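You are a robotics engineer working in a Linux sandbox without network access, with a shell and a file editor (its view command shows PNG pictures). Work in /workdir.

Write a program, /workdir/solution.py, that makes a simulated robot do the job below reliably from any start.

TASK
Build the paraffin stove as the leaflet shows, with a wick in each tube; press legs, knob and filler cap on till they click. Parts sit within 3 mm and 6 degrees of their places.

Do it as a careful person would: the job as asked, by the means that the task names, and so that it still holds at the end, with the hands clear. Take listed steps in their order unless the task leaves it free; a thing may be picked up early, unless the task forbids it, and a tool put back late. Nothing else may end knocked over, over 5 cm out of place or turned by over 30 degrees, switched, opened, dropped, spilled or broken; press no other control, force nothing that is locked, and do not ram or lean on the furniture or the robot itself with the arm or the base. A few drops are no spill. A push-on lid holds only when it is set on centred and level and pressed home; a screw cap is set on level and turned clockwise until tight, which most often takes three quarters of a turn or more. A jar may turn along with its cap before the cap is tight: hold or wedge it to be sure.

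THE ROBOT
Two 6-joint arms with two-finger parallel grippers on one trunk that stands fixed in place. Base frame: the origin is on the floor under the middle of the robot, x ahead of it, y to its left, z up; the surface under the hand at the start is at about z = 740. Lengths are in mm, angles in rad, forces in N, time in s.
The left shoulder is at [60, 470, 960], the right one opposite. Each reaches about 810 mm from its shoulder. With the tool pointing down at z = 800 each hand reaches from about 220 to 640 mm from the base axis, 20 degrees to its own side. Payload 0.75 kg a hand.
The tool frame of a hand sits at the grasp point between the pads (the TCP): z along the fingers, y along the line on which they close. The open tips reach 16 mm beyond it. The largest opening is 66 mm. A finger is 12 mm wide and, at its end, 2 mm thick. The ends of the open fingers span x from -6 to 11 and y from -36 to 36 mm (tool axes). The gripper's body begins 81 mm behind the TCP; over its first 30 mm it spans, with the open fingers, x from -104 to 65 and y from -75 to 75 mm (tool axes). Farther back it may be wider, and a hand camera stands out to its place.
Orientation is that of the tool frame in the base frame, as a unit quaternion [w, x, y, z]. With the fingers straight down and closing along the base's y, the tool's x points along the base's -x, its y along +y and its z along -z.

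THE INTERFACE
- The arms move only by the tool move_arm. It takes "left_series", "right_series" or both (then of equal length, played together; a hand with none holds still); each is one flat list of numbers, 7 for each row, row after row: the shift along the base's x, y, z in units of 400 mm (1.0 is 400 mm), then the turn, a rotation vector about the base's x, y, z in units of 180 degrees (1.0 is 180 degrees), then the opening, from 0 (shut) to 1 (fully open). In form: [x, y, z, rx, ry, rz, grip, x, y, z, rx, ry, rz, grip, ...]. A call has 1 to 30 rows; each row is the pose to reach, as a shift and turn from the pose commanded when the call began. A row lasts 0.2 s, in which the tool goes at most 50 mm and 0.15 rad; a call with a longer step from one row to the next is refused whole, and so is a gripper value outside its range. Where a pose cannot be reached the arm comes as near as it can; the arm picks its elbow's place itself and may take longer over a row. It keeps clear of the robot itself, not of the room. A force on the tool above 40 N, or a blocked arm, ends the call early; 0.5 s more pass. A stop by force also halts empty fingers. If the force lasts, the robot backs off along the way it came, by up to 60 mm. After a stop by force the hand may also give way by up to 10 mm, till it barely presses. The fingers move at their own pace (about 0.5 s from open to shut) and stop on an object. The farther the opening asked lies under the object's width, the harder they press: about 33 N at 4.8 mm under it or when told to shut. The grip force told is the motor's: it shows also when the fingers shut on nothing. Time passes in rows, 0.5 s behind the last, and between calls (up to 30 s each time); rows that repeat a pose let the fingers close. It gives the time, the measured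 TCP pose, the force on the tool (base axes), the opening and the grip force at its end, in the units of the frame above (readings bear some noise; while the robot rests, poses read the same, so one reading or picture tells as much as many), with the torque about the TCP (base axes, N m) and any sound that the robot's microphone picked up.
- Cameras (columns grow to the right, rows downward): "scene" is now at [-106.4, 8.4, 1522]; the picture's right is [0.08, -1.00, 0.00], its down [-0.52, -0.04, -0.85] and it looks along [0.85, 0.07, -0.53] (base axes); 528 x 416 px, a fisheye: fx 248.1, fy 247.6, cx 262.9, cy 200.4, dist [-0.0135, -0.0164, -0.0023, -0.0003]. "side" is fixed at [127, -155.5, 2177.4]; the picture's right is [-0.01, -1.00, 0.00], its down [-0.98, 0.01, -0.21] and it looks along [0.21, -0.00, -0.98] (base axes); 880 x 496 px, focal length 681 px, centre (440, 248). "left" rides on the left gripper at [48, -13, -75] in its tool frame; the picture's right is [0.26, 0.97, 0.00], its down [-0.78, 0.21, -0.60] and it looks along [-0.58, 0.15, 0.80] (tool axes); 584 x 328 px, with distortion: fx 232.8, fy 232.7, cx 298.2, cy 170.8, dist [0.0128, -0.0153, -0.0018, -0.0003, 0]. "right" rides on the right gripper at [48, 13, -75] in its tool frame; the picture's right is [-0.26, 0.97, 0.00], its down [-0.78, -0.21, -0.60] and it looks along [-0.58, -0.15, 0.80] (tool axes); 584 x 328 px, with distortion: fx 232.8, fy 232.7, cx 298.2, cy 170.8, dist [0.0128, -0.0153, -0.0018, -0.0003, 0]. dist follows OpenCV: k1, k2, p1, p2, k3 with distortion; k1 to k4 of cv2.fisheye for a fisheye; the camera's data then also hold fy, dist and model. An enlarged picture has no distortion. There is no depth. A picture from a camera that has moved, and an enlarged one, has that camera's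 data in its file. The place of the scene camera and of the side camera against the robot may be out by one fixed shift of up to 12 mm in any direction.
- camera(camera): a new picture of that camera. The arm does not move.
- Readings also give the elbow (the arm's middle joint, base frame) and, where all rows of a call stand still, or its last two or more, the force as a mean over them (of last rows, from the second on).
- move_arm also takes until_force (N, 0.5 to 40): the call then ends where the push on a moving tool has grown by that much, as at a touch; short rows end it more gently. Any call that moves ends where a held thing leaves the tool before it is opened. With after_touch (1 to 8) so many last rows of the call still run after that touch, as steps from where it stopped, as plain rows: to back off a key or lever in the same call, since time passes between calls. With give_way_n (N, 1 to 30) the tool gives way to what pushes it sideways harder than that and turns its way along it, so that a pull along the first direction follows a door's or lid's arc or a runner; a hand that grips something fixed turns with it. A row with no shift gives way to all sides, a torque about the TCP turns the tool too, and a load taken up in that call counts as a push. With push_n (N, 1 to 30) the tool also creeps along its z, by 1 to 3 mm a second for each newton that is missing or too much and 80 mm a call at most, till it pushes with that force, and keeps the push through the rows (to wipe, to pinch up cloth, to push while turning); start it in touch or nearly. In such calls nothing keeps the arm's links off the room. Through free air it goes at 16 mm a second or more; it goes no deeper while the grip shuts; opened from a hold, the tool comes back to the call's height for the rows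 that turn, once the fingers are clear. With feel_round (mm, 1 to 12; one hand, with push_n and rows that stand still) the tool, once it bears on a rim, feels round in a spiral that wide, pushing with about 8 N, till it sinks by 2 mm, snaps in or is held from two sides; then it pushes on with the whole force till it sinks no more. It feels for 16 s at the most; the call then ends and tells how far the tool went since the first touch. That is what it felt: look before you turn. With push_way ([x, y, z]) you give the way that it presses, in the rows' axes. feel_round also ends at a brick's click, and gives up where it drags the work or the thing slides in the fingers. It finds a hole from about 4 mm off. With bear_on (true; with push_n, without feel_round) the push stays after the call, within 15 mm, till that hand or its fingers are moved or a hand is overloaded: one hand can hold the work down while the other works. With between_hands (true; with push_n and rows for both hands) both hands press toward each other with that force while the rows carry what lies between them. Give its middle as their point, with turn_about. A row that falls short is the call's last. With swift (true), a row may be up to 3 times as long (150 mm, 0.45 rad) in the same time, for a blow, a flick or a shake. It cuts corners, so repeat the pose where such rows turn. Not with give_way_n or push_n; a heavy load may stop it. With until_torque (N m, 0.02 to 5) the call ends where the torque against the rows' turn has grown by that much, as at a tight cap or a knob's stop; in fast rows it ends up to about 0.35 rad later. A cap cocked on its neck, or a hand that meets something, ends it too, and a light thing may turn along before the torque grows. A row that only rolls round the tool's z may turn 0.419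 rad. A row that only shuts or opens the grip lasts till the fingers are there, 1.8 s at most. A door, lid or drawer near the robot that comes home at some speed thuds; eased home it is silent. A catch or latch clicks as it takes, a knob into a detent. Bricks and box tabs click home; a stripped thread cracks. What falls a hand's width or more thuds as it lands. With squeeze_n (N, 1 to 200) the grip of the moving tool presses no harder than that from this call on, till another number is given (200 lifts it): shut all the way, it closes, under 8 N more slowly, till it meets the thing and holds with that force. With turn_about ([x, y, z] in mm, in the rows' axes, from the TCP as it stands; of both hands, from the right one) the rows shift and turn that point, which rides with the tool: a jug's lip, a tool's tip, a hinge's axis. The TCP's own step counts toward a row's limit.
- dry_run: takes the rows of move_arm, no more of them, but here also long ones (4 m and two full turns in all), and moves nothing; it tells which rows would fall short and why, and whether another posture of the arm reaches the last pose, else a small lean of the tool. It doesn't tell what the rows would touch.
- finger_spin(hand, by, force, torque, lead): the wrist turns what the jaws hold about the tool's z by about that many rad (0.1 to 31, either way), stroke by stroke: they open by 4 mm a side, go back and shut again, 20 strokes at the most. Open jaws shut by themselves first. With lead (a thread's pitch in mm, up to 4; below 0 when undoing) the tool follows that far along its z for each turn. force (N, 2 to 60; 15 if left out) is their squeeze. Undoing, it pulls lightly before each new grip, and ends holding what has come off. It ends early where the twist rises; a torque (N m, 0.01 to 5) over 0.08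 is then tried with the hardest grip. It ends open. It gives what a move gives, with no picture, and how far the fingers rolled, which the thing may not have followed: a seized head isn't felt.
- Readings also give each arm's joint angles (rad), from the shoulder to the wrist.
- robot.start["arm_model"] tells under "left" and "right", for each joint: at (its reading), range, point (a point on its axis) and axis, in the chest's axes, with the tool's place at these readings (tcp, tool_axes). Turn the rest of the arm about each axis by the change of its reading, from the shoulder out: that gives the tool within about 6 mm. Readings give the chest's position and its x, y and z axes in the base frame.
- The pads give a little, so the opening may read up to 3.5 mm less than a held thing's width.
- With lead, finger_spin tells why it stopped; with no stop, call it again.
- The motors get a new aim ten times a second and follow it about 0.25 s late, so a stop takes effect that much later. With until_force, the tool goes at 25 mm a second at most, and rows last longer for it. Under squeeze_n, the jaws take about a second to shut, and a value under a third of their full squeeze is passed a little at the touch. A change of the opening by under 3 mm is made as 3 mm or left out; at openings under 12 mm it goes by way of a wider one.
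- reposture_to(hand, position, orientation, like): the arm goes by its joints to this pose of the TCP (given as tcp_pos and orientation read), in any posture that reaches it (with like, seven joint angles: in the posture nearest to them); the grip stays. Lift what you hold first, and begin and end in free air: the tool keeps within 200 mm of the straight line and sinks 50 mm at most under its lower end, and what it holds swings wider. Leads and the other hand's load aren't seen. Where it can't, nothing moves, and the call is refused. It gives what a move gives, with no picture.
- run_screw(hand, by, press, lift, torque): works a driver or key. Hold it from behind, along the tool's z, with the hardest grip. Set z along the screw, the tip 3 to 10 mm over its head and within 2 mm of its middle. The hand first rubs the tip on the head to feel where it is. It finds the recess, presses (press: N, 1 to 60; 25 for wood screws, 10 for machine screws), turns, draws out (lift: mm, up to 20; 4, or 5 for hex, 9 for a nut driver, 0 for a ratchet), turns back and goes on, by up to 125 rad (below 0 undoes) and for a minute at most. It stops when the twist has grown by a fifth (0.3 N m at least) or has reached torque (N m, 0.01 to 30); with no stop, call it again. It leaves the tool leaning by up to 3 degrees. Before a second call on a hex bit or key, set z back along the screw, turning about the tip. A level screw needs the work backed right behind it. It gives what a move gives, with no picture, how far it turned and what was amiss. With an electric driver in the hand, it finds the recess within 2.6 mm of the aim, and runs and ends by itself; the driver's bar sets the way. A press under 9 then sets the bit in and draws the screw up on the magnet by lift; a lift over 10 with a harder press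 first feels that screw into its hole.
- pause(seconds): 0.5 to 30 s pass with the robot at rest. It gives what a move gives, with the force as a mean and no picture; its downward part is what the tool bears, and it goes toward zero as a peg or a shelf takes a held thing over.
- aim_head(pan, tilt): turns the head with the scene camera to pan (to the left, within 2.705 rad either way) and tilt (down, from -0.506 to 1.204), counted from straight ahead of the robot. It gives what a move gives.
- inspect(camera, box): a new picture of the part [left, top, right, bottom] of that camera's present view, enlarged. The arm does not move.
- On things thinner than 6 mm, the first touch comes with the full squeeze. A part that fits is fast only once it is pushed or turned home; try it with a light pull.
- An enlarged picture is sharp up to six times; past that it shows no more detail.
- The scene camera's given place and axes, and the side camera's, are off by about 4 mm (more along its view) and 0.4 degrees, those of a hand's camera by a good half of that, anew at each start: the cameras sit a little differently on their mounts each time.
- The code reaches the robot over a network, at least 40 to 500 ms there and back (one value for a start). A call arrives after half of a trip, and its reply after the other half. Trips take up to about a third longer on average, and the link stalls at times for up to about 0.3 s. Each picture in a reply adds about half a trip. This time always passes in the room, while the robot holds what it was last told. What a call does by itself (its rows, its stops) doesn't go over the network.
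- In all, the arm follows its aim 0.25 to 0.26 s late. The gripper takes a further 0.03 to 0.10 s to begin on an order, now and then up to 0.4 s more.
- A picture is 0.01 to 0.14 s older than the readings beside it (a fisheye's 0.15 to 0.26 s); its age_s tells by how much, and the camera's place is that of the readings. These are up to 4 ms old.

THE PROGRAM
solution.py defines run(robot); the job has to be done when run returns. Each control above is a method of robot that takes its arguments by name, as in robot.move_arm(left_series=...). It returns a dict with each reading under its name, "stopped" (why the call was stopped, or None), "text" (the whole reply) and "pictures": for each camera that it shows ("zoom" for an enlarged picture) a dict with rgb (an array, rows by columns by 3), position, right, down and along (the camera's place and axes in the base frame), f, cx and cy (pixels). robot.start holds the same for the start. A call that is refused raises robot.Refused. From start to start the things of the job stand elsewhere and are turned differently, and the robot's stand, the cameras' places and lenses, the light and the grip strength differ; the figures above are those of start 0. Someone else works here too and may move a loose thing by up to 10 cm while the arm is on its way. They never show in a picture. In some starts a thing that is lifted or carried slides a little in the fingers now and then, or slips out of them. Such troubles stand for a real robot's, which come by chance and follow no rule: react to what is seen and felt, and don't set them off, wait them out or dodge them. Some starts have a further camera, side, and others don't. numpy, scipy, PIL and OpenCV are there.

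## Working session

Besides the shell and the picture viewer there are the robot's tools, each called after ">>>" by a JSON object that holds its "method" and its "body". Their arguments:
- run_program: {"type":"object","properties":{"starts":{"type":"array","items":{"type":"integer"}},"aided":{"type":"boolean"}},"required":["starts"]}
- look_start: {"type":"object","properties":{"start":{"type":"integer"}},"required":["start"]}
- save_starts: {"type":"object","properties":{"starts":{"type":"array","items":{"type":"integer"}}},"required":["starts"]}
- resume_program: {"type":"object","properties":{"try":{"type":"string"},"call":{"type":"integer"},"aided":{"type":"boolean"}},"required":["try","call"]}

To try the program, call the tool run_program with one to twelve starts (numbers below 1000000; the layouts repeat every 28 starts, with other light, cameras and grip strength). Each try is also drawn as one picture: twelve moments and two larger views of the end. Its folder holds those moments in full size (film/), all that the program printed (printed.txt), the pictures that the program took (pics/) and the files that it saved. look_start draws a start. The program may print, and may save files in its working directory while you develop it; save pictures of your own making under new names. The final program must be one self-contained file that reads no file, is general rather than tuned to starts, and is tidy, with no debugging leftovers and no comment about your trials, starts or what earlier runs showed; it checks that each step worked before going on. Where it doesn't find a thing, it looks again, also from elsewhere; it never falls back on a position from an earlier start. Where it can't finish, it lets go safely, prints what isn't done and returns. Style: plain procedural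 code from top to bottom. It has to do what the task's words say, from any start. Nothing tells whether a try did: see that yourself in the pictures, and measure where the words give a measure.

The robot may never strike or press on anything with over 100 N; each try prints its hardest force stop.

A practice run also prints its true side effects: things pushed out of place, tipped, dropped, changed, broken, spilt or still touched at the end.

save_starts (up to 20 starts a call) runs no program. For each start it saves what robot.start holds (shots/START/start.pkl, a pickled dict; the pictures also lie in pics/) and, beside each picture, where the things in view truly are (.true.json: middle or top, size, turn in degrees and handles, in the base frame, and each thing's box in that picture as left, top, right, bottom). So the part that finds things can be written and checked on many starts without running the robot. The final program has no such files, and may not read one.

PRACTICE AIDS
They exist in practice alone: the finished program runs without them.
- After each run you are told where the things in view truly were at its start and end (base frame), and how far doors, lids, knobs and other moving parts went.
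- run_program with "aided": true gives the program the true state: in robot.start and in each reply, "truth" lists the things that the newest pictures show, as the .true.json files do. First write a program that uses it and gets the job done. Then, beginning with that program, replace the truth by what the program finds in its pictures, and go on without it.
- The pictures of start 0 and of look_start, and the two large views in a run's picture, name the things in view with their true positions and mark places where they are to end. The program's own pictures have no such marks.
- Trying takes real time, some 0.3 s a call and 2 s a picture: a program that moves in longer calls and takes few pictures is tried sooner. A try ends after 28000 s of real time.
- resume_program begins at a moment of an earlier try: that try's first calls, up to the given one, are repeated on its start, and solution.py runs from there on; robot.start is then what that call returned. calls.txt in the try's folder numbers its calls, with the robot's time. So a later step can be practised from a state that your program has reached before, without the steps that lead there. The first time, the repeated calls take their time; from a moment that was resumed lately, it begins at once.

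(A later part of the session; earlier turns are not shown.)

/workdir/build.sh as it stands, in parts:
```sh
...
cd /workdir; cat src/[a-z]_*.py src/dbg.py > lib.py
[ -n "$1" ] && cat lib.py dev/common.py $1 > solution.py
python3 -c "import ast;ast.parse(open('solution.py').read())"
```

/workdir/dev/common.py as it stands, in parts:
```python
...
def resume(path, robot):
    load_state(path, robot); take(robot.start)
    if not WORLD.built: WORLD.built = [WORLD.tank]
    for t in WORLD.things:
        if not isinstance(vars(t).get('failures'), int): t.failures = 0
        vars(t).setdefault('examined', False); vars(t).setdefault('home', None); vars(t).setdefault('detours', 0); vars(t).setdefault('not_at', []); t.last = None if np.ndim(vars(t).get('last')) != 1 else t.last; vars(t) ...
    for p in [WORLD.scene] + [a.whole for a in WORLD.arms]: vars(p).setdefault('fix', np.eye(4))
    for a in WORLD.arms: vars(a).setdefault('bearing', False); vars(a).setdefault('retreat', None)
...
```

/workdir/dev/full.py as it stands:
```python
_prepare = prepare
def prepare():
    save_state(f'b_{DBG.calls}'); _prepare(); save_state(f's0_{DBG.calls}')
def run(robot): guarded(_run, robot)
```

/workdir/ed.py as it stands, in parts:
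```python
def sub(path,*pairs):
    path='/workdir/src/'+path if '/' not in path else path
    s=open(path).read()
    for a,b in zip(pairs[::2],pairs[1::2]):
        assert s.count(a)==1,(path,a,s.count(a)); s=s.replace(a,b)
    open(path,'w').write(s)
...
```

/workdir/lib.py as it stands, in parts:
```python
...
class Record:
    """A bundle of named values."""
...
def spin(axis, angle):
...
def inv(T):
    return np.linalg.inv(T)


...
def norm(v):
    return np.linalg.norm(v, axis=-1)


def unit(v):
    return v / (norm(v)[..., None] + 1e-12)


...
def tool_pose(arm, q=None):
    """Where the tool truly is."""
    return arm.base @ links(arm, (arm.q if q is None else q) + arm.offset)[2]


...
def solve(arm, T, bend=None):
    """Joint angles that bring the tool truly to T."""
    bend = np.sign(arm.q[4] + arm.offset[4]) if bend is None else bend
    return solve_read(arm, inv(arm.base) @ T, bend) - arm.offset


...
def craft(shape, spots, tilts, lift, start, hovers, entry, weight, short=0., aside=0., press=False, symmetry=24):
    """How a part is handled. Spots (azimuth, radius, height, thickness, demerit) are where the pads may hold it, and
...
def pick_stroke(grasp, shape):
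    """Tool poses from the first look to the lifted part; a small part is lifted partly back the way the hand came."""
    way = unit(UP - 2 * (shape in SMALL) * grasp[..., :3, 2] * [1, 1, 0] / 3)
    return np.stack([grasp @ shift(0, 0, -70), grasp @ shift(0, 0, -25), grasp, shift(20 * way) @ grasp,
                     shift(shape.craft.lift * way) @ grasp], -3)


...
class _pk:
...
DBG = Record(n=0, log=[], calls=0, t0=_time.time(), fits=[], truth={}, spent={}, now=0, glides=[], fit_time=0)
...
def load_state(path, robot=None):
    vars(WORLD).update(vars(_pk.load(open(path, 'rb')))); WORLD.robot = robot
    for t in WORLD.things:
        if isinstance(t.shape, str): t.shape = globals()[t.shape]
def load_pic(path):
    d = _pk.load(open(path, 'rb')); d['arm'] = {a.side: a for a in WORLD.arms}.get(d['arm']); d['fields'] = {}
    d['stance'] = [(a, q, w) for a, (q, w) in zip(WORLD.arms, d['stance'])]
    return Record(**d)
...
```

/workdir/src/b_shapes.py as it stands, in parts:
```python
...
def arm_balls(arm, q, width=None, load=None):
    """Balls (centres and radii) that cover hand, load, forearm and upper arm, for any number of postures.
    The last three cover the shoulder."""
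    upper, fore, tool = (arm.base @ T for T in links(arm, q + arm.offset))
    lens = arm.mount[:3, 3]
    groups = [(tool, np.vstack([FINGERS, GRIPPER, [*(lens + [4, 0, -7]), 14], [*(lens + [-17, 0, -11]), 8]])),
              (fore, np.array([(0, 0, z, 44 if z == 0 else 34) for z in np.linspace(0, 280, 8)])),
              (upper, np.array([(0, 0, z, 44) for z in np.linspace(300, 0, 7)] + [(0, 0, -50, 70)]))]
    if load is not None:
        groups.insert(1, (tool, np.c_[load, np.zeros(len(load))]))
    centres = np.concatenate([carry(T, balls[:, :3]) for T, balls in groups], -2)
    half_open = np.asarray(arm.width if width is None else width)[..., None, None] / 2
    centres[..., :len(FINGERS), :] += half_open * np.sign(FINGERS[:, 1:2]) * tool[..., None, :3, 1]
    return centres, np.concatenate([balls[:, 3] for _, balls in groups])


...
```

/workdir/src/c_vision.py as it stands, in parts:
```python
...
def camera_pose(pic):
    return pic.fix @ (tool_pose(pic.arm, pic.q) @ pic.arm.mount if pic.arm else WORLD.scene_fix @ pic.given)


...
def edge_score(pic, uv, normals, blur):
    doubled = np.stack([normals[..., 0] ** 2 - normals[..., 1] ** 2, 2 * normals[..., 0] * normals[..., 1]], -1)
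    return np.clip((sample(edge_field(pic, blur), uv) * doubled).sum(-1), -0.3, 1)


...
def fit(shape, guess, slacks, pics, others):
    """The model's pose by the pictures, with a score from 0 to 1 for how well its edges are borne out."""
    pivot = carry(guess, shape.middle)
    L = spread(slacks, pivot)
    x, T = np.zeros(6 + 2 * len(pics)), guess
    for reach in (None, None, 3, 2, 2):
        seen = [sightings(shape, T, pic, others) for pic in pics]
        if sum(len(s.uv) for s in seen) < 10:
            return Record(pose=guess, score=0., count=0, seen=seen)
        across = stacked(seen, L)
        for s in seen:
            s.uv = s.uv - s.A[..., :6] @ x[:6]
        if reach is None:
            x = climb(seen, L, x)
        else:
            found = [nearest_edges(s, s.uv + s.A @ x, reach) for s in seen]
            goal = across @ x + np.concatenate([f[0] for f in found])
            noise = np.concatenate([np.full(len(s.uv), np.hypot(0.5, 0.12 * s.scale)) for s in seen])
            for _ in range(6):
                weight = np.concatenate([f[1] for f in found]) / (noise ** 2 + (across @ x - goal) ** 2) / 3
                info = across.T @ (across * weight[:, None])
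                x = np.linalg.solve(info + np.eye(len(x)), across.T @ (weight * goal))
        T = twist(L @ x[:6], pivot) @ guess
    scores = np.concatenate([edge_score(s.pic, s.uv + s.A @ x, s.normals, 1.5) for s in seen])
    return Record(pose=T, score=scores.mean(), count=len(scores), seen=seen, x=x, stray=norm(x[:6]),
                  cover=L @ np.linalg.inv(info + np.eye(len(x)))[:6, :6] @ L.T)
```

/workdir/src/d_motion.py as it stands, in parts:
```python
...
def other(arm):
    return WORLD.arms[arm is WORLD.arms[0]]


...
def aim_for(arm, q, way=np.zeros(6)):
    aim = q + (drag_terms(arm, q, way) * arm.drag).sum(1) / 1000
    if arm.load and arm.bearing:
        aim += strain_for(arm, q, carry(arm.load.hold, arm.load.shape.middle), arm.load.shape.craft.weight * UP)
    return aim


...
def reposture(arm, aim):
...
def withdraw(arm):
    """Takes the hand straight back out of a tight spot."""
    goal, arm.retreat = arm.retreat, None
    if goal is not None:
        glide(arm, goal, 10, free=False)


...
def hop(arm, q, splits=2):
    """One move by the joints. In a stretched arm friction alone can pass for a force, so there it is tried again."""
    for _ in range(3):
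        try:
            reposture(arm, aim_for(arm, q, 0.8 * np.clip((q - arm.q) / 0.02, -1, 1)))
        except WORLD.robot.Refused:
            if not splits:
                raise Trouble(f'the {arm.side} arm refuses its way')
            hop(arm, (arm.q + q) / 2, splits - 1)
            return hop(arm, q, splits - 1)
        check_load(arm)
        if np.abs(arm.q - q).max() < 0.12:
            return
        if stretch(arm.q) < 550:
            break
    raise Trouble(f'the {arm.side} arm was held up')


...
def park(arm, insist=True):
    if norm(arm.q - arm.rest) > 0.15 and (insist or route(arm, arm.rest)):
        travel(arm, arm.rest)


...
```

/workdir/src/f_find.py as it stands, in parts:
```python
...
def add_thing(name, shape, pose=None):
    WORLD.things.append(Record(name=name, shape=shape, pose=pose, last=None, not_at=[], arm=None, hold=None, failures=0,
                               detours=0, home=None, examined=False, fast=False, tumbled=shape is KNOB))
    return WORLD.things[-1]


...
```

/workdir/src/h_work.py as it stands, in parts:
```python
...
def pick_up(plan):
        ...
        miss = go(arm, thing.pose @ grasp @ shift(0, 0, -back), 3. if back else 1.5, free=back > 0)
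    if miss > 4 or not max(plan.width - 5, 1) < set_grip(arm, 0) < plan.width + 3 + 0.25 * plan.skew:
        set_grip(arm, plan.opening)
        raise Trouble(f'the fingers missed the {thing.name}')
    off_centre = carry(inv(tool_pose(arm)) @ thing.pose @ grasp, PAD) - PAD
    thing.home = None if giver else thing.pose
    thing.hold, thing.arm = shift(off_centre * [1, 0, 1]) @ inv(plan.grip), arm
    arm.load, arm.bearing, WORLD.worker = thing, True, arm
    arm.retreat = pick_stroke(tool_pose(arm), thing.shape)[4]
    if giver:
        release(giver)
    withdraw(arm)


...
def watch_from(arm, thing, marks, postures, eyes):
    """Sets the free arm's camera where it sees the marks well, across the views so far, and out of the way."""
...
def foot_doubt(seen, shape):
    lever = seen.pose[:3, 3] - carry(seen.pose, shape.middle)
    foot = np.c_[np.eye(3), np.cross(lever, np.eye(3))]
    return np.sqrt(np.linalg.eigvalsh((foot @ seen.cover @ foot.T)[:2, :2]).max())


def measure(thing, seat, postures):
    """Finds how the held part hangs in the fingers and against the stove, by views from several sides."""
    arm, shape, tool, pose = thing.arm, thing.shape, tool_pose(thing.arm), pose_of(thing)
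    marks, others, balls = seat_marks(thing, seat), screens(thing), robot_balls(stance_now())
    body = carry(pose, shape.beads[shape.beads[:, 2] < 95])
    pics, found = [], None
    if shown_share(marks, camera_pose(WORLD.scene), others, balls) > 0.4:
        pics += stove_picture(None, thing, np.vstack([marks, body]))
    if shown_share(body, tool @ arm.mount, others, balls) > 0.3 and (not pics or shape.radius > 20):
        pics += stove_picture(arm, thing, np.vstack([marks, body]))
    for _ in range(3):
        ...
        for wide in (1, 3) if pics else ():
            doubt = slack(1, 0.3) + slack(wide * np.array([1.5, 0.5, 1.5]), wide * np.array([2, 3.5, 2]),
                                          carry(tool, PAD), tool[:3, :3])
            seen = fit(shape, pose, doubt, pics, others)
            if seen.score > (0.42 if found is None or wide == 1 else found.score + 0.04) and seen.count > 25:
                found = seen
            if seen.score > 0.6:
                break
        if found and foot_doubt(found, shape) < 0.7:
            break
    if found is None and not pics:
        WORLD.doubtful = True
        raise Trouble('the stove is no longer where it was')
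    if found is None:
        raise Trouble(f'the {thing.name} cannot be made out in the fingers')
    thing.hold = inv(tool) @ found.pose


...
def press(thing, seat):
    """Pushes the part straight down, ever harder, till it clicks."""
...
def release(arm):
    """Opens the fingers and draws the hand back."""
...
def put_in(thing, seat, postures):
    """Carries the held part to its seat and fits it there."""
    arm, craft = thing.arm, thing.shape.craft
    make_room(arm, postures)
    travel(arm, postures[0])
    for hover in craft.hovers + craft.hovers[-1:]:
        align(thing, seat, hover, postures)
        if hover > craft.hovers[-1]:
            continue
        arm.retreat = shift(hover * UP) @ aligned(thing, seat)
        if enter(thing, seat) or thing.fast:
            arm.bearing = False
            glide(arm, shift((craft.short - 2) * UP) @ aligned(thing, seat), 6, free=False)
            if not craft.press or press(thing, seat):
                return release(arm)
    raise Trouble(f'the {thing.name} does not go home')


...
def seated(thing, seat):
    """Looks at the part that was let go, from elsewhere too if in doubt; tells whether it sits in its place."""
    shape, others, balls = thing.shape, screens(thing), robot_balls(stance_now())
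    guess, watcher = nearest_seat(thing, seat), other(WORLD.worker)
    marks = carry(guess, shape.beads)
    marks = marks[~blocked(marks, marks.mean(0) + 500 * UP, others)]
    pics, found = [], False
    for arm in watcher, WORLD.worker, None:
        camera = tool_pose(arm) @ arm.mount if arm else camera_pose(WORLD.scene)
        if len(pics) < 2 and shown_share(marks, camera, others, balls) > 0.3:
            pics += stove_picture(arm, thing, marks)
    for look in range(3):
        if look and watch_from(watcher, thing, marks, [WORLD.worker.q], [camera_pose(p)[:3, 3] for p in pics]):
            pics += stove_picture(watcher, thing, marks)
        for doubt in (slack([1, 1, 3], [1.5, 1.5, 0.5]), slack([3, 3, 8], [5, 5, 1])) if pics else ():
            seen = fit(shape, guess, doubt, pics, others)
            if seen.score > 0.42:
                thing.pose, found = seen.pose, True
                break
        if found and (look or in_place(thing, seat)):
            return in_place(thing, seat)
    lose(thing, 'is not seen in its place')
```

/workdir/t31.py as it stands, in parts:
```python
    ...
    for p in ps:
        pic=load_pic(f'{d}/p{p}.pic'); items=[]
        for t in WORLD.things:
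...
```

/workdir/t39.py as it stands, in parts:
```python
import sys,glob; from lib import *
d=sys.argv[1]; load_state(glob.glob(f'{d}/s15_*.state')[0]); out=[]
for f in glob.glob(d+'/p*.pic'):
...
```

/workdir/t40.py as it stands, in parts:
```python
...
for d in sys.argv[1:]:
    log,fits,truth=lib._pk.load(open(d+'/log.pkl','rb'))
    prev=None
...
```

```bash
cd /workdir && cat > /tmp/e1.py <<'EOF'
from ed import *
sub('src/b_shapes.py',
'''              (fore, np.array([(0, 0, z, 44 if z == 0 else 34) for z in np.linspace(0, 280, 8)])),
''',
'''              (fore @ spin(2, (q + arm.offset)[..., 3]), np.array([(0, y, 234, 33) for y in (-19, 19)])),
              (fore, np.array([(0, 0, z, 44 if z == 0 else 34) for z in np.linspace(0, 280, 8)])),
''', 'cover hand, load, forearm and upper arm', 'cover hand, load, wrist, forearm and upper arm')
sub('src/d_motion.py',
'''            reposture(arm, aim_for(arm, q, 0.8 * np.clip((q - arm.q) / 0.02, -1, 1)))
''',
'''            stopped = reposture(arm, aim_for(arm, q, 0.8 * np.clip((q - arm.q) / 0.02, -1, 1)))['stopped']
''',
'''        if np.abs(arm.q - q).max() < 0.12:
''',
'''        if np.abs(arm.q - q).max() < (0.12 if stopped else 0.4):
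''')
sub('src/c_vision.py',
'''    scores = np.concatenate([edge_score(s.pic, s.uv + s.A @ x, s.normals, 1.5) for s in seen])
    return Record(pose=T, score=scores.mean(), count=len(scores), seen=seen, x=x, stray=norm(x[:6]),
                  cover=L @ np.linalg.inv(info + np.eye(len(x)))[:6, :6] @ L.T)
''',
'''    scores = [edge_score(s.pic, s.uv + s.A @ x, s.normals, 1.5) for s in seen]
    weight *= np.concatenate([np.full(len(s), s.sum() > 0.3 * len(s) + 1.5) for s in scores])
    cover = np.linalg.inv(across.T @ (across * weight[:, None]) + np.eye(len(x)))[:6, :6]
    return Record(pose=T, score=np.concatenate(scores).mean(), count=len(across), seen=seen, x=x, cover=L @ cover @ L.T)
''',
'''                info = across.T @ (across * weight[:, None])
                x = np.linalg.solve(info + np.eye(len(x)), across.T @ (weight * goal))
''',
'''                x = np.linalg.solve(across.T @ (across * weight[:, None]) + np.eye(len(x)), across.T @ (weight * goal))
''',
'''with a score from 0 to 1 for how well its edges are borne out."""''',
'''with a score from 0 to 1 for how well its edges are borne out, and its
    covariance, to which only those pictures contribute that do bear it out."""''')
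sub('src/h_work.py',
'''    arm.retreat = pick_stroke(tool_pose(arm), thing.shape)[4]
    if giver:
        release(giver)
    withdraw(arm)
''',
'''    arm.retreat = None if giver else pick_stroke(tool_pose(arm), thing.shape)[4]
    withdraw(arm)
    if giver:
        release(giver)
        park(giver)
''',
'''def measure(thing, seat, postures):
    """Finds how the held part hangs in the fingers and against the stove, by views from several sides."""''',
'''def measure(thing, seat, postures):
    """Finds how the held part hangs in the fingers and against the stove, by views from several sides; by more of
    them once the part has missed its seat."""''',
'''    for _ in range(3):
        if watch_from(other(arm), thing, marks, postures, [camera_pose(p)[:3, 3] for p in pics]):
''',
'''    for look in range(3):
        if watch_from(other(arm), thing, marks, postures, [camera_pose(p)[:3, 3] for p in pics if p.arm or not look]):
''',
'''        if found and foot_doubt(found, shape) < 0.7:
''',
'''        if found and foot_doubt(found, shape) < 0.7 and (look or not thing.missed):
''',
'''            if not craft.press or press(thing, seat):
                return release(arm)
''',
'''            if not craft.press or press(thing, seat):
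                return release(arm)
        thing.missed = True
''')
sub('src/f_find.py', "detours=0, home=None,", "detours=0, missed=False, home=None,")
sub('dev/common.py', "vars(t).setdefault('examined', False);", "vars(t).setdefault('examined', False); vars(t).setdefault('missed', False);")
EOF
python3 /tmp/e1.py && ./build.sh dev/full.py && cat > t41.py <<'EOF'
# per-picture support of the logged fits with several pictures
import sys,glob; from lib import *; import lib
for d in sys.argv[1:]:
    log,fits,truth=lib._pk.load(open(d+'/log.pkl','rb')); load_state(glob.glob(d+'/s15_*.state')[0]); DBG.quiet=True
    out=[]
    for f in fits:
        if len(f['pics'])>1 and f['shape'] not in ('BOARD',) and len(f['slacks'])==2 and f['slacks'][1][2] is not None and f['slacks'][0][0][0]==1 and f['score']>0.42:
            pics=[load_pic(f'{d}/p{p}.pic') for p in f['pics']]; sh=globals()[f['shape']]; o=[]
            for p,uv in zip(pics,f['uv']):
                if len(uv)<3: o.append('-'); continue
                t=np.gradient(uv,axis=0); n=unit(t)[:,::-1]*[1,-1]
                o.append(f"{p.arm.side[0] if p.arm else 's'}{len(uv)}:{edge_score(p,uv,n,1.5).mean():.2f}")
            out.append(f"{f['n']}{f['shape'][:3]} "+','.join(o))
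    print(' | '.join(out))
EOF
python3 t41.py runs/027_start0 runs/027_start20
```

```text
81CAP r68:0.73,- | 132KNO r74:0.55,l62:0.63 | 138WIC s17:0.15,l52:0.73 | 139WIC s17:0.15,l52:0.73 | 148WIC s17:0.43,l53:0.76 | 157WIC s21:0.24,l50:0.83 | 166WIC r52:0.56,l54:0.68 | 175WIC s15:0.62,l57:0.71 | 184WIC s11:-0.01,l55:0.75 | 186WIC s12:-0.04,l52:0.77,l67:0.81 | 195WIC r53:0.57,l63:0.81 | 204WIC s3:-0.30,l54:0.66 | 206WIC s3:-0.26,l56:0.66,l71:0.80 | 217INN s31:0.61,l113:0.73 | 227OUT s219:0.74,r130:0.56,l79:0.77 | 231OUT s214:0.68,r110:0.59,l190:0.74 | 241SHI s212:0.77,r67:0.64,l71:0.72 | 244SHI s203:0.82,l195:0.79 | 254SPR s47:0.59,r84:0.55,l96:0.69 | 264LEG l47:0.86,l65:0.90 | 270LEG s13:-0.04,l62:0.72 | 271LEG s7:0.19,l48:0.62 | 274LEG s14:-0.05,l62:0.88 | 278LEG s8:-0.01,l62:0.84 | 280LEG s8:-0.02,l62:0.84,l62:0.61 | 283LEG s3:0.00,l64:0.54 | 284LEG s3:-0.00,l64:0.53 | 286LEG s3:0.01,l64:0.55,l57:0.79 | 292LEG s82:0.78,l26:0.76 | 314STA s296:0.63,r160:0.34,l397:0.61
84CAP r68:0.58,l37:0.67 | 142KNO l49:0.70,r35:0.75 | 148WIC s8:0.17,r69:0.86 | 157WIC s40:0.65,r67:0.83 | 167WIC s37:0.61,r62:0.77 | 176WIC s45:0.49,r60:0.80 | 188WIC r70:0.61,r59:0.80 | 197WIC s44:0.49,r64:0.66 | 206WIC s4:0.07,r62:0.71 | 215WIC l56:0.80,r57:0.69 | 225INN s123:0.72,r181:0.78,l182:0.68 | 236OUT s141:0.72,l51:0.84 | 241OUT s134:0.71,l155:0.67 | 252SHI s194:0.71,l121:0.77 | 257SHI s188:0.77,l243:0.79 | 267SPR s84:0.46,r126:0.48,l136:0.50 | 268SPR s86:0.44,r125:0.48,l136:0.50 | 277LEG r30:0.91,l58:0.88 | 283LEG s83:0.65,r52:0.86 | 289LEG s82:0.76,l52:0.88 | 301STA s328:0.19,l411:0.62 | 305STA s364:0.61,r103:0.44,l423:0.63
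```

>>> {"method": "run_program", "body": {"starts": [1,3,5,22]}}

```text
start 1: the program ran to its end; ended at 916 s after 641 calls; force stops 0; side effects: none; picture: runs/028_start1/film.png
truly, at the start (base frame, mm): stove tank middle [532.0, 6.0, 819.0], turned -91.0 degrees; glass fibre wick middle [376.0, 344.0, 793.0], turned -91.0 degrees; glass fibre wick middle [375.0, 308.0, 793.0], turned -91.0 degrees; glass fibre wick middle [375.0, 272.0, 793.0], turned -91.0 degrees; glass fibre wick middle [374.0, 236.0, 793.0], turned -91.0 degrees; glass fibre wick middle [421.0, 343.0, 793.0], turned -91.0 degrees; glass fibre wick middle [420.0, 307.0, 793.0], turned -91.0 degrees; glass fibre wick middle [420.0, 271.0, 793.0], turned -91.0 degrees; glass fibre wick middle [419.0, 235.0, 793.0], turned -91.0 degrees; inner sleeve middle [462.0, -168.0, 794.0], turned -91.0 degrees; outer sleeve middle [449.0, -334.0, 797.0], turned 7.0 degrees; wind shield middle [662.0, -252.0, 798.0], turned -28.0 degrees; flame spreader middle [372.0, -191.0, 766.0], turned -91.0 degrees; pot stand middle [565.0, 260.0, 775.0], turned -91.0 degrees; stove leg middle [373.0, 184.0, 840.0], turned -91.0 degrees; stove leg middle [373.0, 144.0, 840.0], turned -91.0 degrees
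truly, at the end (base frame, mm): stove tank middle [533.0, 6.0, 819.0], turned -91.0 degrees; glass fibre wick middle [572.0, -10.0, 855.0], turned -58.0 degrees; glass fibre wick middle [552.0, 42.0, 855.0], turned -81.0 degrees; glass fibre wick middle [522.0, 42.0, 855.0], turned -79.0 degrees; glass fibre wick middle [501.0, 21.0, 855.0], turned -112.0 degrees; glass fibre wick middle [572.0, 20.0, 855.0], turned -76.0 degrees; glass fibre wick middle [550.0, -30.0, 855.0], turned -68.0 degrees; glass fibre wick middle [520.0, -29.0, 855.0], turned -50.0 degrees; glass fibre wick middle [500.0, -8.0, 855.0], turned -46.0 degrees; inner sleeve middle [537.0, 6.0, 920.0], turned -136.0 degrees; outer sleeve middle [537.0, 7.0, 923.0], turned -9.0 degrees; wind shield middle [536.0, 6.0, 924.0], turned 22.0 degrees; flame spreader middle [537.0, 7.0, 969.0], turned -121.0 degrees; pot stand middle [536.0, 6.0, 991.0], turned -91.0 degrees; stove leg middle [494.0, 83.0, 903.0], turned -73.0 degrees; stove leg middle [491.0, -70.0, 903.0], turned -105.0 degrees
right -0.5 t80d h161 width 8.4 [-4.6, -5.4, -2.8]
[575]   fit275 STOVE [575] sc 0.74 n 494 [0.08 0.21 0.  ] [-0.    0.    0.25]
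[580]   fit276 STOVE [580] sc 0.79 n 870 [-1.72 -0.46  0.95] [-0.15  0.22 -0.2 ]
[584]   fit277 STOVE [584] sc 0.83 n 132 [-0.5  -0.26  0.3 ] [ 0.14 -0.1  -0.28]
[584]   fit278 LEG [580, 584] sc 0.77 n 112 [ 0.98 -0.32 -0.4 ] [ 0.77 -0.14  0.06]
[584] measure [ 2.09  1.2  34.06] [-0.2  -0.79]
[587] enter True [-0.65  0.85 12.31] [ 0.21 -0.  ] [-0.5, -0.8, -4.9]
[589] SOUND heard: snap
[590] press True [-0.39 -0.36 -1.53] [0.23 0.02]
[592] === DONE leg 17 time 858.5 real 1231.33
[592] state s17_592
[596]   fit279 STAND [596] sc 0.66 n 199 [-1.28  0.39  0.52] [ 0.57  0.06 -0.03]
[598]   fit280 STAND [596, 598] sc 0.64 n 337 [ 0.02  0.1  -0.01] [0.02 0.03 0.04]
[601] pick_up pot stand left -11.5 t50u h3 width 45.6 [5.7, -0.2, -5.7]
[602]   fit281 STOVE [602] sc 0.78 n 1047 [-0.08 -0.13  0.  ] [-0.    0.   -0.19]
[603] STOPPED reposture_to stopped (left hand): the held thing left the tool; the commanded pose is now the measured one
trying again: the pot stand has slipped out of the fingers
[608]   fit282 STAND [608] sc 0.76 n 433 [  8.67 -11.94  -0.42] [-0.24 -0.26 -2.77]
[611]   fit283 STAND [611] sc 0.69 n 181 [ 0.21 -0.25  0.22] [ 0.48  0.23 -0.22]
[613]   fit284 STAND [611, 613] sc 0.67 n 314 [0.04 0.04 0.02] [-0.16  0.17  0.04]
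[616] pick_up pot stand left -11.4 t40u h-1 width 45.6 [-1.3, -0.1, -5.3]
[617]   fit285 STOVE [617] sc 0.77 n 1049 [ 1.12 -0.23  0.  ] [-0.    0.   -0.14]
[622]   fit286 STOVE [622] sc 0.72 n 530 [-1.57 -0.45  0.94] [-0.14  0.14 -0.03]
[623]   fit287 STOVE [623] sc 0.75 n 89 [-1.05  0.07 -0.62] [0.06 0.2  0.09]
[624]   fit288 STOVE [624] sc 0.66 n 159 [-0.65 -1.13 -0.61] [ 0.   -0.08  0.  ]
[624]   fit289 STAND [622, 623, 624] sc 0.67 n 659 [-0.11  1.93  0.62] [-0.88 -0.08  0.83]
[624] measure [-1.18 -0.9  23.93] [-0.31  1.39]
[627] enter True [-0.4  -1.2   3.39] [-0.18  0.12] [17.7, -13.2, 1.6]
[631]   fit290 STOVE [631] sc 0.68 n 143 [-0.64 -1.12 -0.61] [ 0.04 -0.02 -0.04]
[632]   fit291 STOVE [632] sc 0.75 n 193 [-0.85  0.24  0.3 ] [-0.16  0.41 -0.03]
[632]   fit292 STAND [631, 632] sc 0.58 n 391 [-0.64 -0.3  -1.3 ] [-0.7  -0.22  0.04]
[632] seated True pot stand [-0.57 -0.46 -1.3 ] [-0.24  0.69]
[632] === DONE pot stand 18 time 907.9 real 1317.94
[632] state s18_632
the stove is built
[636] real time 1324.38 {'reposture_to': 365, 'aim_head': 1, 'camera': 1, 'inspect': 101, 'move_arm': 683} fits 38.74

start 3: the program ran to its end; ended at 1066 s after 770 calls; force stops 9, the hardest at 40 N; side effects: st top is still touched; picture: runs/028_start3/film.png
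truly, at the start (base frame, mm): stove tank middle [483.0, -113.0, 819.0], turned -89.0 degrees; glass fibre wick middle [317.0, 220.0, 793.0], turned -89.0 degrees; glass fibre wick middle [318.0, 184.0, 793.0], turned -89.0 degrees; glass fibre wick middle [318.0, 148.0, 793.0], turned -89.0 degrees; glass fibre wick middle [318.0, 112.0, 793.0], turned -89.0 degrees; glass fibre wick middle [362.0, 220.0, 793.0], turned -89.0 degrees; glass fibre wick middle [363.0, 184.0, 793.0], turned -89.0 degrees; glass fibre wick middle [363.0, 148.0, 793.0], turned -89.0 degrees; glass fibre wick middle [363.0, 112.0, 793.0], turned -89.0 degrees; inner sleeve middle [418.0, -289.0, 794.0], turned -89.0 degrees; outer sleeve middle [356.0, -509.0, 795.0], turned -22.0 degrees; wind shield middle [590.0, -406.0, 798.0], turned 147.0 degrees; flame spreader middle [302.0, -332.0, 766.0], turned -35.0 degrees; pot stand middle [508.0, 142.0, 775.0], turned -89.0 degrees; stove leg middle [319.0, 60.0, 840.0], turned -89.0 degrees; stove leg middle [319.0, 20.0, 840.0], turned -89.0 degrees
truly, at the end (base frame, mm): stove tank middle [420.0, -131.0, 819.0], turned -89.0 degrees; glass fibre wick middle [409.0, -168.0, 855.0], turned -80.0 degrees; glass fibre wick middle [439.0, -167.0, 855.0], turned -179.0 degrees; glass fibre wick middle [459.0, -116.0, 855.0], turned -105.0 degrees; glass fibre wick middle [459.0, -145.0, 855.0], turned -115.0 degrees; glass fibre wick middle [437.0, -95.0, 855.0], turned -86.0 degrees; glass fibre wick middle [407.0, -95.0, 855.0], turned -76.0 degrees; glass fibre wick middle [387.0, -146.0, 855.0], turned -75.0 degrees; glass fibre wick middle [387.0, -117.0, 855.0], turned -47.0 degrees; inner sleeve middle [424.0, -131.0, 920.0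], turned -90.0 degrees; outer sleeve middle [424.0, -131.0, 923.0], turned 35.0 degrees; wind shield middle [424.0, -132.0, 924.0], turned -172.0 degrees; flame spreader middle [424.0, -131.0, 969.0], turned -36.0 degrees; pot stand middle [337.0, 88.0, 860.0], turned -163.0 degrees; stove leg middle [380.0, -208.0, 903.0], turned -119.0 degrees; stove leg middle [378.0, -56.0, 903.0], turned -101.0 degrees
.48 -2.77]
[736]   fit345 STAND [736] sc 0.21 n 172 [-2.46 -1.23  0.16] [-0.16 -5.3   1.3 ]
[736]   fit346 STAND [736] sc 0.24 n 216 [ 3.68 -3.27  0.2 ] [10.88  0.76 -0.97]
[736]   fit347 STAND [736] sc 0.73 n 238 [-14.41  12.63  21.1 ] [ -4.27  -0.4  -12.61]
[736] search pot stand [329. 109. 798.] [0.   0.07 1.  ]
[739]   fit348 STAND [739] sc 0.78 n 393 [-0.81  0.65  1.44] [0.6  0.26 0.19]
[745]   fit349 STAND [745] sc 0.61 n 207 [0.39 0.1  0.63] [-0.06  0.03 -0.2 ]
[747]   fit350 STAND [745, 747] sc 0.61 n 354 [-0.01  0.01  0.18] [-0.14  0.06 -0.05]
[750] pick_up pot stand right -3.3 t28d h3 width 45.5 [1.7, 1.2, -3.9]
[751]   fit351 STOVE [751] sc 0.71 n 438 [-1.42  0.34 -0.  ] [ 0.   -0.    0.09]
[752] STOPPED reposture_to stopped (right hand): F 40 N ; the commanded pose is now the measured one
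[753] STOPPED reposture_to stopped (right hand): F 40 N ; the commanded pose is now the measured one
[754] STOPPED reposture_to stopped (right hand): F 40 N ; the commanded pose is now the measured one
trying again: the right arm was held up
[755]   fit352 STOVE [755] sc 0.69 n 510 [ 1.73 -0.78  0.  ] [ 0.   -0.   -0.01]
[756] STOPPED reposture_to stopped (right hand): F 40 N ; the commanded pose is now the measured one
[757] STOPPED reposture_to stopped (right hand): F 40 N ; the commanded pose is now the measured one
trying again: the right arm was held up
[758]   fit353 STOVE [758] sc 0.68 n 480 [0.29 0.26 0.  ] [ 0.   -0.    0.06]
[759] STOPPED reposture_to stopped (right hand): F 40 N ; the commanded pose is now the measured one
trying again: the right arm was held up
[760]   fit354 STOVE [760] sc 0.68 n 458 [-0.16 -0.17  0.  ] [ 0.   -0.   -0.06]
[761] STOPPED reposture_to stopped (right hand): F 40 N ; the commanded pose is now the measured one
trying again: the right arm was held up
[762]   fit355 STOVE [762] sc 0.69 n 457 [0.13 0.06 0.  ] [ 0.   -0.    0.03]
[763] STOPPED reposture_to stopped (right hand): F 40 N ; the commanded pose is now the measured one
trying again: the right arm was held up
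[764]   fit356 STOVE [764] sc 0.72 n 424 [-1.77  0.64 -0.  ] [ 0.    0.   -0.05]
[765] STOPPED reposture_to stopped (right hand): F 40 N ; the commanded pose is now the measured one
trying again: the right arm was held up
stopped: the pot stand could not be fitted; not fitted: pot stand
while clearing away: there is no place for the pot stand
[765] real time 1568.02 {'reposture_to': 477, 'aim_head': 1, 'camera': 1, 'inspect': 118, 'move_arm': 743} fits 45.57

start 5: the program ran to its end; ended at 1071 s after 667 calls; force stops 2, the hardest at 40 N; side effects: none; picture: runs/028_start5/film.png
truly, at the start (base frame, mm): stove tank middle [484.0, 55.0, 819.0], turned -90.0 degrees; glass fibre wick middle [325.0, 392.0, 793.0], turned -90.0 degrees; glass fibre wick middle [325.0, 356.0, 793.0], turned -90.0 degrees; glass fibre wick middle [325.0, 320.0, 793.0], turned -90.0 degrees; glass fibre wick middle [324.0, 284.0, 793.0], turned -90.0 degrees; glass fibre wick middle [370.0, 391.0, 793.0], turned -90.0 degrees; glass fibre wick middle [370.0, 355.0, 793.0], turned -90.0 degrees; glass fibre wick middle [370.0, 319.0, 793.0], turned -90.0 degrees; glass fibre wick middle [369.0, 283.0, 793.0], turned -90.0 degrees; inner sleeve middle [416.0, -119.0, 794.0], turned -90.0 degrees; outer sleeve middle [424.0, -220.0, 797.0], turned -179.0 degrees; wind shield middle [577.0, -214.0, 798.0], turned 171.0 degrees; flame spreader middle [326.0, -143.0, 766.0], turned -90.0 degrees; pot stand middle [515.0, 310.0, 775.0], turned -90.0 degrees; stove leg middle [324.0, 232.0, 840.0], turned -90.0 degrees; stove leg middle [323.0, 192.0, 840.0], turned -90.0 degrees
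truly, at the end (base frame, mm): stove tank middle [484.0, 56.0, 819.0], turned -91.0 degrees; glass fibre wick middle [522.0, 41.0, 855.0], turned -118.0 degrees; glass fibre wick middle [502.0, 91.0, 855.0], turned -102.0 degrees; glass fibre wick middle [472.0, 91.0, 855.0], turned -84.0 degrees; glass fibre wick middle [451.0, 41.0, 855.0], turned -92.0 degrees; glass fibre wick middle [522.0, 70.0, 855.0], turned -103.0 degrees; glass fibre wick middle [501.0, 20.0, 855.0], turned -74.0 degrees; glass fibre wick middle [472.0, 21.0, 855.0], turned -97.0 degrees; glass fibre wick middle [451.0, 71.0, 855.0], turned -49.0 degrees; inner sleeve middle [488.0, 55.0, 920.0], turned -75.0 degrees; outer sleeve middle [487.0, 56.0, 923.0], turned 145.0 degrees; wind shield middle [487.0, 55.0, 924.0], turned 151.0 degrees; flame spreader middle [489.0, 56.0, 969.0], turned -75.0 degrees; pot stand middle [486.0, 57.0, 991.0], turned -91.0 degrees; stove leg middle [575.0, 54.0, 903.0], turned -102.0 degrees; stove leg middle [444.0, 132.0, 903.0], turned -68.0 degrees
276 STOVE [602] sc 0.80 n 190 [-0.59  0.29  0.09] [-0.03  0.05  0.04]
[602]   fit277 LEG [598, 602] sc 0.75 n 142 [-0.23 -0.52  0.99] [ 0.6  -0.46 -0.02]
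[602] measure [ 0.93 -0.24 34.91] [-0.55 -0.47]
[606] enter True [ 0.76  0.16 13.89] [0.14 0.11] [4.3, -1.9, -1.5]
[608] SOUND heard: snap
[609] press True [ 0.06 -1.28  0.16] [-0.44 -0.06]
[611] === DONE leg 16 time 990.9 real 1358.55
[611] state s16_611
[615]   fit278 LEG [615] sc 0.70 n 62 [ 1.84  0.43 -0.79] [-0.06 -0.02  0.  ]
[617]   fit279 LEG [615, 617] sc 0.73 n 124 [ 0.15  0.23 -0.08] [ 0.02 -0.02 -0.  ]
[622] pick_up leg right -0.2 t50d h161 width 8.6 [7.1, 12.1, 1.9]
[623]   fit280 STOVE [623] sc 0.72 n 333 [-0.43  0.    0.  ] [ 0.   -0.   -0.16]
[627]   fit281 STOVE [627] sc 0.75 n 785 [-2.66 -0.02  3.25] [-0.4  -0.06  0.01]
[631]   fit282 STOVE [631] sc 0.76 n 168 [-0.89  1.23  1.28] [ 0.14 -0.15  0.12]
[631]   fit283 LEG [627, 631] sc 0.78 n 127 [ 0.11  0.04 -0.51] [0.54 0.12 0.01]
[631] measure [ 0.37 -0.22 31.49] [ 0.23 -0.5 ]
[633] enter True [ 0.31  0.49 13.98] [ 0.04 -0.12] [2.2, 0.7, -2.0]
[635] SOUND heard: snap
[636] press True [-0.84 -1.53 -1.92] [0.3  0.24]
[638] === DONE leg 17 time 1033.9 real 1429.09
[638] state s17_638
[642]   fit284 STAND [642] sc 0.75 n 177 [-1.02 -0.37 -0.75] [-0.12  0.09  0.32]
[644]   fit285 STAND [642, 644] sc 0.73 n 317 [ 0.06 -0.25  0.02] [ 0.17 -0.01 -0.24]
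[647] pick_up pot stand left -5.5 t15u h-1 width 45.4 [0.4, 1.0, -3.5]
[648]   fit286 STOVE [648] sc 0.71 n 1048 [0.23 0.31 0.  ] [-0.    0.    0.02]
[652]   fit287 STOVE [652] sc 0.76 n 512 [-1.63 -0.35  1.96] [-0.02  0.01 -0.08]
[653]   fit288 STOVE [653] sc 0.75 n 167 [-0.76  0.69  0.96] [-0.1  -0.21  0.09]
[654]   fit289 STOVE [654] sc 0.69 n 288 [-0.92 -0.77  0.89] [0.01 0.04 0.14]
[654]   fit290 STAND [652, 653, 654] sc 0.63 n 519 [ 0.31  0.04 -0.96] [-0.24  0.01  0.67]
[654] measure [ 1.17 -1.12 22.03] [-0.38  0.41]
[656] enter True [-1.15 -1.48  3.08] [-0.06  0.18] [-0.7, 0.7, -7.0]
[660]   fit291 STOVE [660] sc 0.66 n 150 [-1.6  -1.9   1.03] [ 0.16 -0.12  0.37]
[661]   fit292 STOVE [661] sc 0.73 n 272 [-0.12  0.21 -0.2 ] [-0.41 -0.19  0.02]
[661]   fit293 STAND [660, 661] sc 0.62 n 330 [-0.42  0.08 -1.43] [-0.25  0.88  0.25]
[661] seated True pot stand [-0.6   0.02 -1.42] [0.87 0.27]
[661] === DONE pot stand 18 time 1064.8 real 1483.89
[661] state s18_661
the stove is built
[664] real time 1488.6 {'reposture_to': 444, 'aim_head': 1, 'camera': 1, 'inspect': 117, 'move_arm': 721} fits 37.03

start 22: the program ran to its end; ended at 1152 s after 697 calls; force stops 0; side effects: none; picture: runs/028_start22/film.png
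truly, at the start (base frame, mm): stove tank middle [490.0, -99.0, 819.0], turned -90.0 degrees; glass fibre wick middle [325.0, 235.0, 793.0], turned -90.0 degrees; glass fibre wick middle [326.0, 199.0, 793.0], turned -90.0 degrees; glass fibre wick middle [326.0, 163.0, 793.0], turned -90.0 degrees; glass fibre wick middle [326.0, 127.0, 793.0], turned -90.0 degrees; glass fibre wick middle [370.0, 235.0, 793.0], turned -90.0 degrees; glass fibre wick middle [371.0, 199.0, 793.0], turned -90.0 degrees; glass fibre wick middle [371.0, 163.0, 793.0], turned -90.0 degrees; glass fibre wick middle [371.0, 127.0, 793.0], turned -90.0 degrees; inner sleeve middle [424.0, -275.0, 794.0], turned -90.0 degrees; outer sleeve middle [399.0, -507.0, 793.0], turned 135.0 degrees; wind shield middle [560.0, -364.0, 798.0], turned -175.0 degrees; flame spreader middle [334.0, -300.0, 766.0], turned -90.0 degrees; pot stand middle [516.0, 156.0, 775.0], turned -90.0 degrees; stove leg middle [326.0, 75.0, 840.0], turned -90.0 degrees; stove leg middle [327.0, 35.0, 840.0], turned -90.0 degrees
truly, at the end (base frame, mm): stove tank middle [490.0, -99.0, 819.0], turned -90.0 degrees; glass fibre wick middle [507.0, -134.0, 855.0], turned -39.0 degrees; glass fibre wick middle [478.0, -135.0, 855.0], turned -63.0 degrees; glass fibre wick middle [457.0, -113.0, 855.0], turned -64.0 degrees; glass fibre wick middle [528.0, -112.0, 855.0], turned -121.0 degrees; glass fibre wick middle [528.0, -83.0, 855.0], turned -50.0 degrees; glass fibre wick middle [507.0, -63.0, 855.0], turned -59.0 degrees; glass fibre wick middle [477.0, -63.0, 855.0], turned -55.0 degrees; glass fibre wick middle [456.0, -84.0, 855.0], turned -50.0 degrees; inner sleeve middle [494.0, -99.0, 920.0],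 turned -60.0 degrees; outer sleeve middle [493.0, -99.0, 923.0], turned -168.0 degrees; wind shield middle [493.0, -98.0, 924.0], turned -145.0 degrees; flame spreader middle [494.0, -99.0, 969.0], turned -44.0 degrees; pot stand middle [492.0, -99.0, 991.0], turned 150.0 degrees; stove leg middle [448.0, -23.0, 903.0], turned -69.0 degrees; stove leg middle [449.0, -175.0, 903.0], turned -123.0 degrees
  0.68 -1.49] [-0.04 -0.2 ]
[612] === DONE leg 16 time 1016.8 real 1394.14
[612] state s16_612
[619]   fit282 LEG [619] sc 0.74 n 94 [ 0.82  0.77 -0.58] [ 0.42  0.24 -0.  ]
[621]   fit283 LEG [619, 621] sc 0.70 n 185 [-0.11  0.12 -0.73] [-0.43 -0.11  0.  ]
[625] pick_up leg right 0.0 t50u h161 width 8.4 [-1.6, -2.8, -2.6]
[626]   fit284 STOVE [626] sc 0.70 n 287 [ 0.02 -0.12  0.  ] [-0.   -0.   -0.17]
[630]   fit285 STOVE [630] sc 0.83 n 780 [-1.86  0.34  1.75] [0.03 0.16 0.03]
[635]   fit286 STOVE [635] sc 0.81 n 184 [ 0.02 -0.21 -0.13] [ 0.2   0.07 -0.03]
[635]   fit287 LEG [630, 635] sc 0.79 n 118 [0.93 0.29 0.19] [-0.06 -0.4  -0.01]
[635] measure [ 2.71 -0.46 33.49] [-0.61  0.06]
[637] enter True [-0.61 -1.01 13.93] [0.08 0.09] [0.1, -0.7, -2.1]
[639] SOUND heard: snap
[640] press True [-1.11 -0.5  -1.08] [-0.02  0.26]
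[642] === DONE leg 17 time 1069.2 real 1475.36
[642] state s17_642
[646]   fit288 STAND [646] sc 0.76 n 164 [0.48 0.21 0.06] [-0.02  0.08 -0.03]
[648]   fit289 STAND [646, 648] sc 0.74 n 296 [ 0.1  -0.16 -0.08] [ 0.18 -0.07 -0.05]
[653] pick_up pot stand left -1.2 t15u h-1 width 44.8 [6.8, -3.2, -4.0]
[654]   fit290 STOVE [654] sc 0.80 n 992 [ 0.07 -0.09  0.  ] [-0.    0.   -0.01]
[662]   fit291 STAND [662] sc 0.58 n 385 [-0.27  0.73 -0.41] [-0.33  0.12 -0.56]
[664]   fit292 STAND [662, 664] sc 0.56 n 689 [-0.24 -0.1  -0.16] [ 0.03 -0.   -0.03]
[669] pick_up pot stand right -7.2 t28d h-1 width 44.8 [-0.4, 0.8, 0.0]
[670]   fit293 STOVE [670] sc 0.75 n 206 [ 0.31 -0.18  0.  ] [-0.    0.   -0.02]
[674]   fit294 STOVE [674] sc 0.79 n 424 [-1.16  0.32  0.25] [ 0.06  0.32 -0.01]
[675]   fit295 STOVE [675] sc 0.67 n 87 [-0.68 -0.11  0.22] [-0.12 -0.39  0.01]
[681]   fit296 STOVE [681] sc 0.71 n 366 [-1.66  1.13  0.77] [ 0.24  0.19 -0.  ]
[681]   fit297 STAND [674, 675, 681] sc 0.62 n 684 [1.52 0.14 0.62] [ 0.1 -0.1 -0.1]
[681] measure [ 2.81  0.72 25.47] [-0.5  -0.51]
[685] enter True [-0.04 -0.17  2.72] [-0.03 -0.04] [4.9, 5.4, -2.3]
[689]   fit298 STOVE [689] sc 0.61 n 201 [-0.9   0.76  0.44] [ 0.16 -0.13 -0.13]
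[690]   fit299 STOVE [690] sc 0.70 n 235 [-1.09  0.11  0.26] [-0.08 -0.1   0.01]
[690]   fit300 STAND [689, 690] sc 0.66 n 828 [-0.55 -0.44 -2.13] [ 0.05  0.1  -0.5 ]
[690] seated True pot stand [-0.57 -0.42 -2.13] [ 0.1  -0.06]
[690] === DONE pot stand 18 time 1142.7 real 1570.0
[690] state s18_690
the stove is built
[694] real time 1575.39 {'reposture_to': 446, 'aim_head': 1, 'camera': 1, 'inspect': 135, 'move_arm': 822} fits 40.0
```

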